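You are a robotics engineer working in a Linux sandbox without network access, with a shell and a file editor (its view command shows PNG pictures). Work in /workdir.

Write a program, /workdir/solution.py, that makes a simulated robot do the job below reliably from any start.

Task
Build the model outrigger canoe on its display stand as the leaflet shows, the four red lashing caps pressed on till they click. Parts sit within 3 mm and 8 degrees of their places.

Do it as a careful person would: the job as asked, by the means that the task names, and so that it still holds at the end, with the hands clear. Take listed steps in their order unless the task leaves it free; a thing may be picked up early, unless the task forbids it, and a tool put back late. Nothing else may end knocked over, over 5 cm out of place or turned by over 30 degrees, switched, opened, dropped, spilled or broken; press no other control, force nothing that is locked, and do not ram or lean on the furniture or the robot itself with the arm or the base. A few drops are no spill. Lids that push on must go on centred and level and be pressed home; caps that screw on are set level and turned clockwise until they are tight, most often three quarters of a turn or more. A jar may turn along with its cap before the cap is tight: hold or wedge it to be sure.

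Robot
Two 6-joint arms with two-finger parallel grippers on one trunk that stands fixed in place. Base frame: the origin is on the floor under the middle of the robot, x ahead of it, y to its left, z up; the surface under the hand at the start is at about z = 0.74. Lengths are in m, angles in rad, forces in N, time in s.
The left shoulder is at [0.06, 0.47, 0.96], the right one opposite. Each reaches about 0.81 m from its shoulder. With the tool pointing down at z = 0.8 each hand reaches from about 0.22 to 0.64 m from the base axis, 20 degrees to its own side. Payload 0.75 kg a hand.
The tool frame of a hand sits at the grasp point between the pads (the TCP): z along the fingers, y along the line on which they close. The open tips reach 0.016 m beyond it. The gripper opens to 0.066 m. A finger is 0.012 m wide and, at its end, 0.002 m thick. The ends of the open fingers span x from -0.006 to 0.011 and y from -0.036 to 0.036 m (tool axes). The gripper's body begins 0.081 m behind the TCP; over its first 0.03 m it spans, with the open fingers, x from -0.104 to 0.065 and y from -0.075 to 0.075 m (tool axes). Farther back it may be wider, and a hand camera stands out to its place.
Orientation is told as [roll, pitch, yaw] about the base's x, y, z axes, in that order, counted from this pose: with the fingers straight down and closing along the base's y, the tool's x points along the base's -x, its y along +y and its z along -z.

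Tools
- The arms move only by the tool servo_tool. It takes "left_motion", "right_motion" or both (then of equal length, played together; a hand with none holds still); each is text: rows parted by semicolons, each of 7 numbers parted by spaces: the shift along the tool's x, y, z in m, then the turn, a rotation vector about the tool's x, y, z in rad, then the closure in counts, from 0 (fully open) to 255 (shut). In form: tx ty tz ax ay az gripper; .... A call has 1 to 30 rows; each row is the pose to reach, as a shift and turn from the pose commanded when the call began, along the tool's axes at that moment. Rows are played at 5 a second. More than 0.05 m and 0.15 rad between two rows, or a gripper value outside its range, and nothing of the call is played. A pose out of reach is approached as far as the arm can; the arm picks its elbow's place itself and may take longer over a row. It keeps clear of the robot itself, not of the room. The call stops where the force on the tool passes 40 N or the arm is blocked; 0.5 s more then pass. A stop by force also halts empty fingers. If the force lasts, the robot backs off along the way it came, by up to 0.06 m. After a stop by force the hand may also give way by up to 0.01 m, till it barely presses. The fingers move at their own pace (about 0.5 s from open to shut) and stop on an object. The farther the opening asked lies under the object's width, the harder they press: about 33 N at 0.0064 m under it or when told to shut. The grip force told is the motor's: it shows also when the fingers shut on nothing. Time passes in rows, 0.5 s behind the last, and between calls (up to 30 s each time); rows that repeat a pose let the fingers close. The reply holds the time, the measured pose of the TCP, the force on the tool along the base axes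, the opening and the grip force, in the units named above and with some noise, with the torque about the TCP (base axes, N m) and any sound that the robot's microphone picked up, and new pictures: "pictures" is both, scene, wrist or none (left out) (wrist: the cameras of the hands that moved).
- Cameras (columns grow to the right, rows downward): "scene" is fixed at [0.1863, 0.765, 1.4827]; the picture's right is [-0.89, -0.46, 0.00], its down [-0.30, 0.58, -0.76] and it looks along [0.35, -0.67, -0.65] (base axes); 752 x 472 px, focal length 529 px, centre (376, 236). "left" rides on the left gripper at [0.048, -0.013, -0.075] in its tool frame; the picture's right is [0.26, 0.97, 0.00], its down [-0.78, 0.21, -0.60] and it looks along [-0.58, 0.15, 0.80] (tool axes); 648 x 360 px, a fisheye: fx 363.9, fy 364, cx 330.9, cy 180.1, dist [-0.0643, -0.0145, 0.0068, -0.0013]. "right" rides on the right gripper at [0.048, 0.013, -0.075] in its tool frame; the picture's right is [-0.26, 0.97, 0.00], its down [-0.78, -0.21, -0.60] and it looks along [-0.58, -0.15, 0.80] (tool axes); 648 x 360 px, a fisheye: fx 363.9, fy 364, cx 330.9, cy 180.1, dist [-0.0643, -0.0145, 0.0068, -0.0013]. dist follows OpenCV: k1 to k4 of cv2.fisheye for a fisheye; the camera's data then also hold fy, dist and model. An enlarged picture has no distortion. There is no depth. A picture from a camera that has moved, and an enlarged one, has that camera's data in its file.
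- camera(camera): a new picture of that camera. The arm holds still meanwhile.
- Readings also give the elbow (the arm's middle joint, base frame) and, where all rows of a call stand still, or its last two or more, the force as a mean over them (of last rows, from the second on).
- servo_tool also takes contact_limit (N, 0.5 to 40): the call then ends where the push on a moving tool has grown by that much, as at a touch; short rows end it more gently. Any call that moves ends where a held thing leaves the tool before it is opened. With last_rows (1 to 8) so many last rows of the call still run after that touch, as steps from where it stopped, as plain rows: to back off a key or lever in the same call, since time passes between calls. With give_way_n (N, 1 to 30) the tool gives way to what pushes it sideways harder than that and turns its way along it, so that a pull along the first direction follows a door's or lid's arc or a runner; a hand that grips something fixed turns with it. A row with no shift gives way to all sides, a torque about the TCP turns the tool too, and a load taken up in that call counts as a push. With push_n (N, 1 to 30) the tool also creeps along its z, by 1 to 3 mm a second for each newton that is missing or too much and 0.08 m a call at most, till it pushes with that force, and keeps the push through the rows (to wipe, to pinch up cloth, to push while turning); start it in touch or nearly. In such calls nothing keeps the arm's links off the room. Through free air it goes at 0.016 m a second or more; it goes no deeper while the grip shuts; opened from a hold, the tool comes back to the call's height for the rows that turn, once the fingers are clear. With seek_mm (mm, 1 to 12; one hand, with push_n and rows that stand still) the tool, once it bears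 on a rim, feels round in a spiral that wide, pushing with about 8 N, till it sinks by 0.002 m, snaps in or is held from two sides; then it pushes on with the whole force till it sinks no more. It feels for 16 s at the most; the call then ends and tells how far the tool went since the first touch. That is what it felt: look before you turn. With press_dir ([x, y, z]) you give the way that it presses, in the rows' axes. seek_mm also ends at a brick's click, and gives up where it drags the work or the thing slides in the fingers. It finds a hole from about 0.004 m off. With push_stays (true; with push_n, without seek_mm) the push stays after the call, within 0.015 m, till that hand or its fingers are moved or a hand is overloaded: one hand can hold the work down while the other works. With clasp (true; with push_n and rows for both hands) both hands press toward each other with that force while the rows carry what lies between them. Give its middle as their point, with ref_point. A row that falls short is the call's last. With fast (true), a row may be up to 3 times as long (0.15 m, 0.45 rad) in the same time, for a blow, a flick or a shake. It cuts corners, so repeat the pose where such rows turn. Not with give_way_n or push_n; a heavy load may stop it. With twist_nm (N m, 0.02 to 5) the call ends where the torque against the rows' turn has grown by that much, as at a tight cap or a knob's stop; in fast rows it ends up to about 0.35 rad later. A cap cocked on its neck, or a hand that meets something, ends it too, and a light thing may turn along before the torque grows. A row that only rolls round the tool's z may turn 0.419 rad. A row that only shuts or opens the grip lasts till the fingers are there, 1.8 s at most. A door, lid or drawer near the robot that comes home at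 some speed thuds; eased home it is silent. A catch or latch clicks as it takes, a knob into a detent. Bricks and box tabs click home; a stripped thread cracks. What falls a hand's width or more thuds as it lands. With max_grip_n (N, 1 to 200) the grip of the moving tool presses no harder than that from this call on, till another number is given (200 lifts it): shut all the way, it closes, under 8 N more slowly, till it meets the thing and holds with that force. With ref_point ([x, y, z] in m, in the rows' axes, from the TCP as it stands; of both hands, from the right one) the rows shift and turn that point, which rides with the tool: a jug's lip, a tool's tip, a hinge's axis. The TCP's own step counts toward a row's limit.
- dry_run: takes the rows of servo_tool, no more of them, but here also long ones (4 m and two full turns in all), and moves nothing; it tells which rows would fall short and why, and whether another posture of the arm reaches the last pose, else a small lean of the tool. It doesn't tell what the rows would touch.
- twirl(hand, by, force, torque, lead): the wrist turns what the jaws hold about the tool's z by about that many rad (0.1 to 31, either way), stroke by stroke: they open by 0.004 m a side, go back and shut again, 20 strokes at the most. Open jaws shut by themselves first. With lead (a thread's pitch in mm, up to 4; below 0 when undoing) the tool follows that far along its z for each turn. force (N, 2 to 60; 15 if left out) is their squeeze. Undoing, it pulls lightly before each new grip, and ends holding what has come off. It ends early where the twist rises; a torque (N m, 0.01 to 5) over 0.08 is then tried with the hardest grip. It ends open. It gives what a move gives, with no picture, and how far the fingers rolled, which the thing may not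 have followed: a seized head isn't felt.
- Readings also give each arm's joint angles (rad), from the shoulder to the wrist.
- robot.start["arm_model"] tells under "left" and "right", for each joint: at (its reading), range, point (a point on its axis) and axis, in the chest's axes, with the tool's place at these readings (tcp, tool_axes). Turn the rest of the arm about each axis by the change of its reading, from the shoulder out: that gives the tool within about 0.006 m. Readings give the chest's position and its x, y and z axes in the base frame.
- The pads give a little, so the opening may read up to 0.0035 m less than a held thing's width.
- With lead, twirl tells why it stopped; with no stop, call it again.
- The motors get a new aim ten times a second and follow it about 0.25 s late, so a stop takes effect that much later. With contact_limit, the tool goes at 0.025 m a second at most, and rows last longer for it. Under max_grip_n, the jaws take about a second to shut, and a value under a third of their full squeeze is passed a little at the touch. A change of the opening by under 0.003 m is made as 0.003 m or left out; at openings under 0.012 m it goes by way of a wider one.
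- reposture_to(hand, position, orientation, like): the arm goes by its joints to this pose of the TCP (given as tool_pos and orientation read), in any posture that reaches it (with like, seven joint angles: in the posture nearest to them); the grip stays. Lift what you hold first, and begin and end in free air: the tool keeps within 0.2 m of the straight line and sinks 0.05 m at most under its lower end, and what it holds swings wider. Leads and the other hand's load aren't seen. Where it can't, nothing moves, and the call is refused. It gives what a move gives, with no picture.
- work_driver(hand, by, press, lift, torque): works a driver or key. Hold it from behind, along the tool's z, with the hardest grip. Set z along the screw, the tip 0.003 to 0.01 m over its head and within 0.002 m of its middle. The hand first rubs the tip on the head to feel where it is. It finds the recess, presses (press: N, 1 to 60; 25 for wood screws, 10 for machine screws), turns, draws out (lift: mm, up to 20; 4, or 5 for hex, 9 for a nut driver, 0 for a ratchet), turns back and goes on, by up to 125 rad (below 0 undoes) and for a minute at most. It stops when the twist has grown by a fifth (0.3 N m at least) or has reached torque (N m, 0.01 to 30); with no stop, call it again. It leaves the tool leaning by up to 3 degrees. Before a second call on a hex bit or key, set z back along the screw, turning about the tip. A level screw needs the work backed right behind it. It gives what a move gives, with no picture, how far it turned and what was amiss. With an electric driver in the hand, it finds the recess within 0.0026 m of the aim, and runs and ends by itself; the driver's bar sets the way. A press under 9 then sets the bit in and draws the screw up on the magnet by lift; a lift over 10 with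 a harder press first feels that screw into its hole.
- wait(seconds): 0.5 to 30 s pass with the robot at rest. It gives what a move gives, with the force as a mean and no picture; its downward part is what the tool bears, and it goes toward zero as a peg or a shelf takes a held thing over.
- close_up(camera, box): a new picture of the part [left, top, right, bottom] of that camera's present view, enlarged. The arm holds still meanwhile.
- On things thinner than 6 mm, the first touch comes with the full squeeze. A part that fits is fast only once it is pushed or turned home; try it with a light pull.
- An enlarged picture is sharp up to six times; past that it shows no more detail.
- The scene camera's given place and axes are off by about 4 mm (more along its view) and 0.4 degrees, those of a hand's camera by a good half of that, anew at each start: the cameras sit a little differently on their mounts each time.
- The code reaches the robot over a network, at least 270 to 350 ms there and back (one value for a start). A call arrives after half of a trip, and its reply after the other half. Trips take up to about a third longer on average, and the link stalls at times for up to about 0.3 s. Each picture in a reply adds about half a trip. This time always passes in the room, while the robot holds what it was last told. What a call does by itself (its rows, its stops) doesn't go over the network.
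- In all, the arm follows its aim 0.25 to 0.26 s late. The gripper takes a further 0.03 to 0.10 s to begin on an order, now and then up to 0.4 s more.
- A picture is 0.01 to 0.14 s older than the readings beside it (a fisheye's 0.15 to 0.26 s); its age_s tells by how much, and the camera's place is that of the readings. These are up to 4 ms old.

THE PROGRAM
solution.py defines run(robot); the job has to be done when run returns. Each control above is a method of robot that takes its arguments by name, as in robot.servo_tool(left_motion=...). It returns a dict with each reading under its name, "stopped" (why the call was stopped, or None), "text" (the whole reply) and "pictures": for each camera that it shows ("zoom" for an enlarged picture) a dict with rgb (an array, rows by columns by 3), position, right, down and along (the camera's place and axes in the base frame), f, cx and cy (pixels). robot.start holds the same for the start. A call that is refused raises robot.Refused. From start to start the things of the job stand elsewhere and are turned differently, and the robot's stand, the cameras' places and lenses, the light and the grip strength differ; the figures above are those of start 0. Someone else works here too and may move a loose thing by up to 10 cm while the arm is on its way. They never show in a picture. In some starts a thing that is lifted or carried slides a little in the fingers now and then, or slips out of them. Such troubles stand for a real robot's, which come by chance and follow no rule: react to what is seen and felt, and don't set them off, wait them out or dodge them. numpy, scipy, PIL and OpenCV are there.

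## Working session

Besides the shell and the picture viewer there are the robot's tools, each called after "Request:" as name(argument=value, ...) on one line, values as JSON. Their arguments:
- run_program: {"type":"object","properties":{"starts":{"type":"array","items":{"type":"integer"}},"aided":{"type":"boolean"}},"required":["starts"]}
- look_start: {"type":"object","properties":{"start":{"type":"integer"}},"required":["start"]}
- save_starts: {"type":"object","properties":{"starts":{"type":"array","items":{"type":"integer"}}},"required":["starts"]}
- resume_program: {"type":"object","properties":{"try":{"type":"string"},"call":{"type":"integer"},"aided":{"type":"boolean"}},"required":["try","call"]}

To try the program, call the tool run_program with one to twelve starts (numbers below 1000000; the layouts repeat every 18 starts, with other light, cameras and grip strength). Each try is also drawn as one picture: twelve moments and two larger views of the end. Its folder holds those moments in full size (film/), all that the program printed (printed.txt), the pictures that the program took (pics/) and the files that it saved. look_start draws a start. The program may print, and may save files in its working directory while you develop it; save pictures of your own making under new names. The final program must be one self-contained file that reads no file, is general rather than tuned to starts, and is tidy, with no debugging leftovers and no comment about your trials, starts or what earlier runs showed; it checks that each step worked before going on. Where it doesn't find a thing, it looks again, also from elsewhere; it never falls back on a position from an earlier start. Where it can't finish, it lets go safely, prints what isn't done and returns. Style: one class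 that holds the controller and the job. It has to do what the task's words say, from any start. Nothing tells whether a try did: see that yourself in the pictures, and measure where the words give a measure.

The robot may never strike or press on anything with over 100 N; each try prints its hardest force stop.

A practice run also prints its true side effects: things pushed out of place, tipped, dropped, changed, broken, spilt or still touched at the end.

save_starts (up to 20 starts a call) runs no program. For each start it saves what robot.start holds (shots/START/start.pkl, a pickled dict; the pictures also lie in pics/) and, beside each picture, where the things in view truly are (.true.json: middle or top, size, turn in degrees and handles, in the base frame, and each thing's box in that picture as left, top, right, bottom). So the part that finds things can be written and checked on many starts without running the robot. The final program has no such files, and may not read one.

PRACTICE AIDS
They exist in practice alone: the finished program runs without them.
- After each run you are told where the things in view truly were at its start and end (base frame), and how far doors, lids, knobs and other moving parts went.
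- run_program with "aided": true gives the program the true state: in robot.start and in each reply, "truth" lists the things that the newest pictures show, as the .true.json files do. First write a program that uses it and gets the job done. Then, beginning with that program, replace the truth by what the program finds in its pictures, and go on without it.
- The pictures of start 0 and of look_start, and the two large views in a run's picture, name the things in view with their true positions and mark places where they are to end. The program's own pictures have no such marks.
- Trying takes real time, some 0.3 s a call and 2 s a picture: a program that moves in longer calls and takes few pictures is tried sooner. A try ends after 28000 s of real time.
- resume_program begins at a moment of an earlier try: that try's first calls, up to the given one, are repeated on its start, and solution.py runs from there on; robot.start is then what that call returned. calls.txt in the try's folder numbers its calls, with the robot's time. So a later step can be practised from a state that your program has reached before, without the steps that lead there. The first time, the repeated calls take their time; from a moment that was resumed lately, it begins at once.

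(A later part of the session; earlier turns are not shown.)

Request:
run_program(starts=[18,19,20,22,23,28,29,30])

```text
start 18: the program ran to its end; ended at 1099 s after 615 calls; force stops 0; side effects: none; picture: runs/037_start18/film.png
truly, at the start (base frame, m): canoe display stand middle [0.597, 0.037, 0.758], turned -78.0 degrees; canoe hull middle [0.36, -0.022, 0.769], turned -95.0 degrees; outrigger float middle [0.438, 0.028, 0.769], turned -91.0 degrees; outrigger boom middle [0.458, -0.419, 0.749], turned 173.0 degrees; outrigger boom middle [0.628, -0.251, 0.749], turned -101.0 degrees; canoe seat middle [0.63, -0.195, 0.751], turned 64.0 degrees; canoe seat middle [0.369, -0.351, 0.751], turned 56.0 degrees; canoe seat middle [0.672, -0.402, 0.751], turned -95.0 degrees; bamboo platform middle [0.652, -0.533, 0.749], turned -31.0 degrees; tiki figure middle [0.46, 0.272, 0.764], turned -43.0 degrees; little drum middle [0.367, 0.38, 0.755], turned 146.0 degrees; carved prow middle [0.384, 0.266, 0.746], turned 66.0 degrees; tall stern post middle [0.51, 0.412, 0.791], turned -90.0 degrees; paddle middle [0.435, 0.4, 0.799], turned -90.0 degrees; paddle middle [0.435, 0.32, 0.799], turned -90.0 degrees; large beige sail middle [0.61, 0.393, 0.873], turned -90.0 degrees
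truly, at the end (base frame, m): canoe display stand middle [0.39, 0.019, 0.758], turned -88.0 degrees; canoe hull middle [0.445, 0.021, 0.791], turned -88.0 degrees; outrigger float middle [0.328, 0.016, 0.791], turned -88.0 degrees; outrigger boom middle [0.39, -0.067, 0.811], turned -88.0 degrees; outrigger boom middle [0.383, 0.103, 0.811], turned 92.0 degrees; canoe seat middle [0.443, 0.067, 0.799], turned 92.0 degrees; canoe seat middle [0.446, -0.025, 0.799], turned -88.0 degrees; canoe seat middle [0.444, 0.021, 0.799], turned -88.0 degrees; bamboo platform middle [0.386, 0.018, 0.821], turned 92.0 degrees; tiki figure middle [0.46, 0.272, 0.764], turned -43.0 degrees; little drum middle [0.367, 0.38, 0.755], turned 146.0 degrees; carved prow middle [0.384, 0.266, 0.746], turned 66.0 degrees; tall stern post middle [0.51, 0.412, 0.791], turned -90.0 degrees; paddle middle [0.435, 0.4, 0.799], turned -90.0 degrees; paddle middle [0.435, 0.32, 0.799], turned -90.0 degrees; large beige sail middle [0.61, 0.393, 0.873], turned -90.0 degrees
FAILED ValueError('operands could not be broadcast together with shapes (132,) (444,) ')
Not done: tiki, drum, prow, stern, paddle, paddle, large_sail, small_sail
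not done [13, 14, 15, 16, 17, 18, 19, 20] cpu 85 real 1510 ['261956']

start 19: the program ran to its end; ended at 857 s after 431 calls; force stops 1, the hardest at 40 N; side effects: none; picture: runs/037_start19/film.png
truly, at the start (base frame, m): canoe display stand middle [0.642, 0.091, 0.758], turned -95.0 degrees; canoe hull middle [0.408, 0.067, 0.769], turned -93.0 degrees; outrigger float middle [0.484, 0.117, 0.769], turned -95.0 degrees; outrigger boom middle [0.711, -0.241, 0.749], turned -73.0 degrees; outrigger boom middle [0.448, -0.477, 0.749], turned 56.0 degrees; canoe seat middle [0.527, -0.167, 0.751], turned -110.0 degrees; canoe seat middle [0.441, -0.214, 0.751], turned -1.0 degrees; canoe seat middle [0.424, -0.309, 0.751], turned -173.0 degrees; bamboo platform middle [0.662, -0.444, 0.749], turned 148.0 degrees; tiki figure middle [0.604, 0.391, 0.764], turned 85.0 degrees; little drum middle [0.403, 0.512, 0.755], turned 40.0 degrees; carved prow middle [0.563, 0.315, 0.763], turned -90.0 degrees; tall stern post middle [0.56, 0.462, 0.791], turned -90.0 degrees; paddle middle [0.485, 0.45, 0.799], turned -90.0 degrees; paddle middle [0.485, 0.37, 0.799], turned -90.0 degrees; large beige sail middle [0.66, 0.443, 0.873], turned -90.0 degrees
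truly, at the end (base frame, m): canoe display stand middle [0.46, 0.001, 0.758], turned -93.0 degrees; canoe hull middle [0.514, -0.002, 0.791], turned -93.0 degrees; outrigger float middle [0.399, 0.003, 0.791], turned -93.0 degrees; outrigger boom middle [0.711, -0.241, 0.749], turned -73.0 degrees; outrigger boom middle [0.448, -0.477, 0.749], turned 56.0 degrees; canoe seat middle [0.517, -0.172, 0.751], turned -94.0 degrees; canoe seat middle [0.515, -0.002, 0.799], turned 87.0 degrees; canoe seat middle [0.512, -0.048, 0.799], turned 88.0 degrees; bamboo platform middle [0.662, -0.444, 0.749], turned 148.0 degrees; tiki figure middle [0.604, 0.391, 0.764], turned 85.0 degrees; little drum middle [0.403, 0.515, 0.755], turned 40.0 degrees; carved prow middle [0.563, 0.315, 0.763], turned -90.0 degrees; tall stern post middle [0.56, 0.462, 0.791], turned -90.0 degrees; paddle middle [0.485, 0.45, 0.799], turned -90.0 degrees; paddle middle [0.485, 0.37, 0.799], turned -90.0 degrees; large beige sail middle [0.665, 0.443, 0.873], turned -90.0 degrees
FAILED Setback('no way to take the seat')
Not done: seat, boom, boom, cap, cap, cap, cap, platform, tiki, drum, prow, stern, paddle, paddle, large_sail, small_sail, cap not heard to click, cap not heard to click, cap not heard to click, cap not heard to click
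not done [5, 6, 7, 8, 9, 10, 11, 12, 13, 14, 15, 16, 17, 18, 19, 20] cpu 121 real 1005 ['263716']

start 20: the program ran to its end; ended at 1878 s after 1111 calls; force stops 4, the hardest at 48 N; side effects: none; picture: runs/037_start20/film.png
truly, at the start (base frame, m): canoe display stand middle [0.568, 0.05, 0.758], turned -90.0 degrees; canoe hull middle [0.359, 0.063, 0.769], turned 91.0 degrees; outrigger float middle [0.431, 0.082, 0.769], turned -90.0 degrees; outrigger boom middle [0.575, -0.213, 0.749], turned -83.0 degrees; outrigger boom middle [0.559, -0.259, 0.749], turned -94.0 degrees; canoe seat middle [0.693, -0.2, 0.751], turned -146.0 degrees; canoe seat middle [0.385, -0.295, 0.751], turned 6.0 degrees; canoe seat middle [0.577, -0.156, 0.751], turned 123.0 degrees; bamboo platform middle [0.519, -0.486, 0.749], turned 25.0 degrees; tiki figure middle [0.596, 0.23, 0.764], turned -164.0 degrees; little drum middle [0.684, 0.31, 0.755], turned -43.0 degrees; carved prow middle [0.336, 0.328, 0.746], turned -85.0 degrees; paddle middle [0.435, 0.45, 0.799], turned -90.0 degrees; paddle middle [0.435, 0.37, 0.799], turned -90.0 degrees; large beige sail middle [0.61, 0.443, 0.873], turned -90.0 degrees; small red sail middle [0.61, 0.326, 0.844], turned -90.0 degrees
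truly, at the end (base frame, m): canoe display stand middle [0.385, 0.024, 0.758], turned -92.0 degrees; canoe hull middle [0.44, 0.022, 0.791], turned 88.0 degrees; outrigger float middle [0.324, 0.026, 0.791], turned -93.0 degrees; outrigger boom middle [0.386, 0.108, 0.811], turned 88.0 degrees; outrigger boom middle [0.378, -0.061, 0.811], turned -92.0 degrees; canoe seat middle [0.443, 0.067, 0.799], turned -92.0 degrees; canoe seat middle [0.439, -0.024, 0.799], turned -92.0 degrees; canoe seat middle [0.441, 0.022, 0.799], turned -92.0 degrees; bamboo platform middle [0.519, -0.486, 0.749], turned 25.0 degrees; tiki figure middle [0.596, 0.23, 0.764], turned -164.0 degrees; little drum middle [0.684, 0.31, 0.755], turned -43.0 degrees; carved prow middle [0.336, 0.328, 0.746], turned -85.0 degrees; tall stern post middle [0.51, 0.462, 0.791], turned -90.0 degrees; paddle middle [0.435, 0.45, 0.799], turned -90.0 degrees; paddle middle [0.435, 0.37, 0.799], turned -90.0 degrees; large beige sail middle [0.616, 0.443, 0.873], turned -90.0 degrees
FAILED Setback('the right hand slid off its cap')
Not done: cap, cap, platform, tiki, drum, prow, stern, paddle, paddle, large_sail, small_sail, cap not heard to click, cap not heard to click, cap not heard to click
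not done [10, 11, 12, 13, 14, 15, 16, 17, 18, 19, 20] cpu 148 real 2313 ['265924']

start 22: the program ran to its end; ended at 1060 s after 592 calls; force stops 0; side effects: canoe tie0 is still touched; picture: runs/037_start22/film.png
truly, at the start (base frame, m): canoe display stand middle [0.518, 0.05, 0.758], turned -90.0 degrees; canoe hull middle [0.317, 0.033, 0.769], turned -87.0 degrees; outrigger float middle [0.383, 0.076, 0.769], turned -91.0 degrees; outrigger boom middle [0.344, -0.452, 0.749], turned 105.0 degrees; outrigger boom middle [0.593, -0.148, 0.749], turned 71.0 degrees; canoe seat middle [0.425, -0.268, 0.751], turned -16.0 degrees; canoe seat middle [0.319, -0.254, 0.751], turned 146.0 degrees; canoe seat middle [0.404, -0.341, 0.751], turned -107.0 degrees; bamboo platform middle [0.531, -0.435, 0.753], turned -66.0 degrees; tiki figure middle [0.43, 0.246, 0.764], turned -78.0 degrees; little drum middle [0.305, 0.273, 0.755], turned 162.0 degrees; carved prow middle [0.515, 0.229, 0.746], turned 158.0 degrees; tall stern post middle [0.46, 0.462, 0.791], turned -90.0 degrees; paddle middle [0.385, 0.45, 0.799], turned -90.0 degrees; paddle middle [0.385, 0.37, 0.799], turned -90.0 degrees; large beige sail middle [0.56, 0.443, 0.873], turned -90.0 degrees
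truly, at the end (base frame, m): canoe display stand middle [0.387, 0.007, 0.758], turned -87.0 degrees; canoe hull middle [0.441, 0.009, 0.791], turned -88.0 degrees; outrigger float middle [0.326, 0.003, 0.791], turned -88.0 degrees; outrigger boom middle [0.38, 0.091, 0.811], turned 93.0 degrees; outrigger boom middle [0.387, -0.079, 0.811], turned 93.0 degrees; canoe seat middle [0.439, 0.055, 0.799], turned 92.0 degrees; canoe seat middle [0.441, 0.009, 0.799], turned 92.0 degrees; canoe seat middle [0.443, -0.036, 0.799], turned -88.0 degrees; bamboo platform middle [0.531, -0.435, 0.753], turned -66.0 degrees; tiki figure middle [0.43, 0.246, 0.764], turned -78.0 degrees; little drum middle [0.305, 0.273, 0.755], turned 162.0 degrees; carved prow middle [0.515, 0.229, 0.746], turned 158.0 degrees; tall stern post middle [0.46, 0.462, 0.791], turned -90.0 degrees; paddle middle [0.385, 0.45, 0.799], turned -90.0 degrees; paddle middle [0.385, 0.37, 0.799], turned -90.0 degrees; large beige sail middle [0.56, 0.443, 0.873], turned -90.0 degrees
FAILED Setback('no place to put the cap down')
no place to put the cap down
no place to put the cap down
Not done: cap, cap, cap, platform, tiki, drum, prow, stern, paddle, paddle, large_sail, small_sail, cap not heard to click, cap not heard to click, cap not heard to click, cap not heard to click
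not done [9, 10, 11, 12, 13, 14, 15, 16, 17, 18, 19, 20] cpu 86 real 1502 ['294944']

start 23: the program ran to its end; ended at 457 s after 208 calls; force stops 1, the hardest at 40 N; side effects: canoe tie0 is still touched; picture: runs/037_start23/film.png
truly, at the start (base frame, m): canoe display stand middle [0.665, 0.178, 0.758], turned -5.0 degrees; canoe hull middle [0.369, 0.139, 0.769], turned -93.0 degrees; outrigger float middle [0.446, 0.17, 0.769], turned -92.0 degrees; outrigger boom middle [0.66, -0.055, 0.749], turned 72.0 degrees; outrigger boom middle [0.606, -0.234, 0.749], turned -99.0 degrees; canoe seat middle [0.558, -0.147, 0.751], turned 113.0 degrees; canoe seat middle [0.401, -0.169, 0.751], turned 63.0 degrees; canoe seat middle [0.517, -0.368, 0.751], turned -121.0 degrees; bamboo platform middle [0.598, -0.302, 0.756], turned 1.0 degrees; tiki figure middle [0.479, 0.386, 0.764], turned -34.0 degrees; little drum middle [0.346, 0.466, 0.755], turned 163.0 degrees; carved prow middle [0.671, 0.48, 0.746], turned -141.0 degrees; tall stern post middle [0.51, 0.512, 0.791], turned -90.0 degrees; paddle middle [0.435, 0.5, 0.799], turned -90.0 degrees; paddle middle [0.435, 0.42, 0.799], turned -90.0 degrees; large beige sail middle [0.61, 0.493, 0.873], turned -90.0 degrees
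truly, at the end (base frame, m): canoe display stand middle [0.662, 0.171, 0.758], turned -42.0 degrees; canoe hull middle [0.369, 0.139, 0.769], turned -93.0 degrees; outrigger float middle [0.621, 0.126, 0.792], turned -42.0 degrees; outrigger boom middle [0.66, -0.055, 0.749], turned 72.0 degrees; outrigger boom middle [0.606, -0.234, 0.749], turned -99.0 degrees; canoe seat middle [0.558, -0.147, 0.751], turned 113.0 degrees; canoe seat middle [0.401, -0.169, 0.751], turned 63.0 degrees; canoe seat middle [0.517, -0.368, 0.751], turned -121.0 degrees; bamboo platform middle [0.598, -0.302, 0.756], turned 1.0 degrees; tiki figure middle [0.479, 0.386, 0.764], turned -34.0 degrees; little drum middle [0.346, 0.466, 0.755], turned 163.0 degrees; carved prow middle [0.671, 0.48, 0.746], turned -141.0 degrees; tall stern post middle [0.51, 0.512, 0.791], turned -90.0 degrees; paddle middle [0.435, 0.5, 0.799], turned -90.0 degrees; paddle middle [0.435, 0.42, 0.799], turned -90.0 degrees; large beige sail middle [0.61, 0.493, 0.873], turned -90.0 degrees
FAILED Setback('no place to put the cap down')
no place to put the cap down
no place to put the cap down
Not done: hull, seat, seat, seat, boom, boom, cap, cap, cap, cap, platform, tiki, drum, prow, stern, paddle, paddle, large_sail, small_sail, cap not heard to click, cap not heard to click, cap not heard to click, cap not heard to click
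not done [2, 3, 4, 5, 6, 7, 8, 9, 10, 11, 12, 13, 14, 15, 16, 17, 18, 19, 20] cpu 58 real 500 ['299696']

start 28: the program ran to its end; ended at 1414 s after 823 calls; force stops 0; side effects: none; picture: runs/037_start28/film.png
truly, at the start (base frame, m): canoe display stand middle [0.52, 0.043, 0.758], turned -85.0 degrees; canoe hull middle [0.301, 0.129, 0.769], turned -92.0 degrees; outrigger float middle [0.375, 0.009, 0.769], turned -97.0 degrees; outrigger boom middle [0.497, -0.233, 0.749], turned 91.0 degrees; outrigger boom middle [0.565, -0.169, 0.749], turned 93.0 degrees; canoe seat middle [0.459, -0.304, 0.751], turned 18.0 degrees; canoe seat middle [0.539, -0.49, 0.751], turned 73.0 degrees; canoe seat middle [0.321, -0.391, 0.751], turned -52.0 degrees; bamboo platform middle [0.468, -0.375, 0.756], turned 180.0 degrees; tiki figure middle [0.498, 0.27, 0.764], turned -27.0 degrees; little drum middle [0.361, 0.508, 0.755], turned 70.0 degrees; carved prow middle [0.287, 0.521, 0.746], turned 170.0 degrees; tall stern post middle [0.46, 0.462, 0.791], turned -90.0 degrees; paddle middle [0.385, 0.45, 0.799], turned -90.0 degrees; paddle middle [0.385, 0.37, 0.799], turned -90.0 degrees; large beige sail middle [0.56, 0.443, 0.873], turned -90.0 degrees
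truly, at the end (base frame, m): canoe display stand middle [0.384, 0.021, 0.758], turned -91.0 degrees; canoe hull middle [0.439, 0.02, 0.791], turned -91.0 degrees; outrigger float middle [0.323, 0.023, 0.791], turned -92.0 degrees; outrigger boom middle [0.379, -0.063, 0.811], turned -92.0 degrees; outrigger boom middle [0.384, 0.107, 0.811], turned -92.0 degrees; canoe seat middle [0.44, 0.065, 0.799], turned -91.0 degrees; canoe seat middle [0.439, -0.026, 0.799], turned -91.0 degrees; canoe seat middle [0.439, 0.019, 0.799], turned -91.0 degrees; bamboo platform middle [0.382, 0.022, 0.821], turned 88.0 degrees; tiki figure middle [0.498, 0.27, 0.764], turned -27.0 degrees; little drum middle [0.361, 0.508, 0.755], turned 70.0 degrees; carved prow middle [0.287, 0.521, 0.746], turned 170.0 degrees; tall stern post middle [0.46, 0.462, 0.791], turned -90.0 degrees; paddle middle [0.385, 0.45, 0.799], turned -90.0 degrees; paddle middle [0.385, 0.37, 0.799], turned -90.0 degrees; large beige sail middle [0.56, 0.443, 0.873], turned -90.0 degrees
FAILED ValueError('operands could not be broadcast together with shapes (132,) (444,) ')
Not done: tiki, drum, prow, stern, paddle, paddle, large_sail, small_sail
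not done [13, 14, 15, 16, 17, 18, 19, 20] cpu 105 real 2008 ['298004']

start 29: the program ran to its end; ended at 1200 s after 676 calls; force stops 0; side effects: canoe tie2 is still touched; picture: runs/037_start29/film.png
truly, at the start (base frame, m): canoe display stand middle [0.544, -0.003, 0.758], turned 73.0 degrees; canoe hull middle [0.316, 0.079, 0.769], turned -87.0 degrees; outrigger float middle [0.386, 0.05, 0.769], turned -90.0 degrees; outrigger boom middle [0.577, -0.206, 0.749], turned -90.0 degrees; outrigger boom middle [0.352, -0.485, 0.749], turned -9.0 degrees; canoe seat middle [0.398, -0.225, 0.751], turned -1.0 degrees; canoe seat middle [0.36, -0.353, 0.751], turned -107.0 degrees; canoe seat middle [0.416, -0.319, 0.751], turned -167.0 degrees; bamboo platform middle [0.564, -0.373, 0.756], turned 1.0 degrees; tiki figure middle [0.583, 0.205, 0.764], turned -90.0 degrees; little drum middle [0.441, 0.213, 0.755], turned -82.0 degrees; carved prow middle [0.401, 0.548, 0.746], turned -113.0 degrees; tall stern post middle [0.46, 0.462, 0.791], turned -90.0 degrees; paddle middle [0.385, 0.45, 0.799], turned -90.0 degrees; paddle middle [0.385, 0.37, 0.799], turned -90.0 degrees; large beige sail middle [0.56, 0.443, 0.873], turned -90.0 degrees
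truly, at the end (base frame, m): canoe display stand middle [0.388, 0.004, 0.758], turned 89.0 degrees; canoe hull middle [0.334, 0.006, 0.791], turned 89.0 degrees; outrigger float middle [0.45, 0.003, 0.791], turned -91.0 degrees; outrigger boom middle [0.393, 0.09, 0.811], turned 89.0 degrees; outrigger boom middle [0.39, -0.081, 0.811], turned -91.0 degrees; canoe seat middle [0.334, 0.006, 0.799], turned 89.0 degrees; canoe seat middle [0.335, 0.052, 0.799], turned 89.0 degrees; canoe seat middle [0.333, -0.04, 0.799], turned -91.0 degrees; bamboo platform middle [0.564, -0.373, 0.756], turned 1.0 degrees; tiki figure middle [0.583, 0.205, 0.764], turned -90.0 degrees; little drum middle [0.441, 0.213, 0.755], turned -82.0 degrees; carved prow middle [0.401, 0.548, 0.746], turned -113.0 degrees; tall stern post middle [0.46, 0.462, 0.791], turned -90.0 degrees; paddle middle [0.385, 0.45, 0.799], turned -90.0 degrees; paddle middle [0.385, 0.37, 0.799], turned -90.0 degrees; large beige sail middle [0.56, 0.443, 0.873], turned -90.0 degrees
FAILED Setback('no way to take the cap to its place')
no place to put the cap down
no place to put the cap down
Not done: cap, cap, platform, tiki, drum, prow, stern, paddle, paddle, large_sail, small_sail, cap not heard to click, cap not heard to click
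not done [10, 11, 12, 13, 14, 15, 16, 17, 18, 19, 20] cpu 111 real 1723 ['260480']

start 30: the program ran to its end; ended at 1692 s after 992 calls; force stops 0; side effects: none; picture: runs/037_start30/film.png
truly, at the start (base frame, m): canoe display stand middle [0.535, -0.03, 0.758], turned -102.0 degrees; canoe hull middle [0.32, -0.044, 0.769], turned -90.0 degrees; outrigger float middle [0.388, -0.036, 0.769], turned -89.0 degrees; outrigger boom middle [0.527, -0.303, 0.749], turned 89.0 degrees; outrigger boom middle [0.573, -0.34, 0.749], turned -89.0 degrees; canoe seat middle [0.51, -0.219, 0.751], turned -86.0 degrees; canoe seat middle [0.292, -0.31, 0.751], turned -20.0 degrees; canoe seat middle [0.426, -0.239, 0.751], turned -114.0 degrees; bamboo platform middle [0.512, -0.439, 0.756], turned -9.0 degrees; tiki figure middle [0.268, 0.018, 0.764], turned 5.0 degrees; little drum middle [0.37, 0.198, 0.755], turned -98.0 degrees; carved prow middle [0.295, 0.324, 0.746], turned -134.0 degrees; tall stern post middle [0.46, 0.362, 0.791], turned -90.0 degrees; paddle middle [0.385, 0.35, 0.799], turned -90.0 degrees; paddle middle [0.385, 0.27, 0.799], turned -90.0 degrees; large beige sail middle [0.56, 0.343, 0.873], turned -90.0 degrees
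truly, at the end (base frame, m): canoe display stand middle [0.398, -0.017, 0.758], turned -92.0 degrees; canoe hull middle [0.452, -0.019, 0.791], turned -93.0 degrees; outrigger float middle [0.337, -0.015, 0.791], turned -92.0 degrees; outrigger boom middle [0.391, -0.102, 0.811], turned 88.0 degrees; outrigger boom middle [0.398, 0.067, 0.811], turned -92.0 degrees; canoe seat middle [0.45, -0.065, 0.799], turned -93.0 degrees; canoe seat middle [0.454, 0.026, 0.799], turned -93.0 degrees; canoe seat middle [0.452, -0.019, 0.799], turned 87.0 degrees; bamboo platform middle [0.395, -0.017, 0.821], turned -92.0 degrees; tiki figure middle [0.268, 0.018, 0.764], turned 5.0 degrees; little drum middle [0.37, 0.198, 0.755], turned -98.0 degrees; carved prow middle [0.295, 0.324, 0.746], turned -134.0 degrees; tall stern post middle [0.46, 0.362, 0.791], turned -90.0 degrees; paddle middle [0.385, 0.35, 0.799], turned -90.0 degrees; paddle middle [0.385, 0.27, 0.799], turned -90.0 degrees; large beige sail middle [0.56, 0.343, 0.873], turned -90.0 degrees
FAILED ValueError('operands could not be broadcast together with shapes (132,) (444,) ')
Not done: tiki, drum, prow, stern, paddle, paddle, large_sail, small_sail
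not done [13, 14, 15, 16, 17, 18, 19, 20] cpu 130 real 2523 ['261264']
```

```bash
cd /workdir; ls; wc -l src/*.py; ls runs | tail -12
```

```text
dev
pics
runs
shots
solution.py
src
start0
v
    72 src/body.py
   456 src/core.py
   303 src/fit.py
   127 src/forms.py
   156 src/geo.py
   454 src/hands.py
   233 src/job.py
   112 src/kit.py
   171 src/seek.py
   142 src/shapes.py
   267 src/sight.py
  2493 total
036_start0
036_start10
036_start12
036_start4
037_start18
037_start19
037_start20
037_start22
037_start23
037_start28
037_start29
037_start30
```

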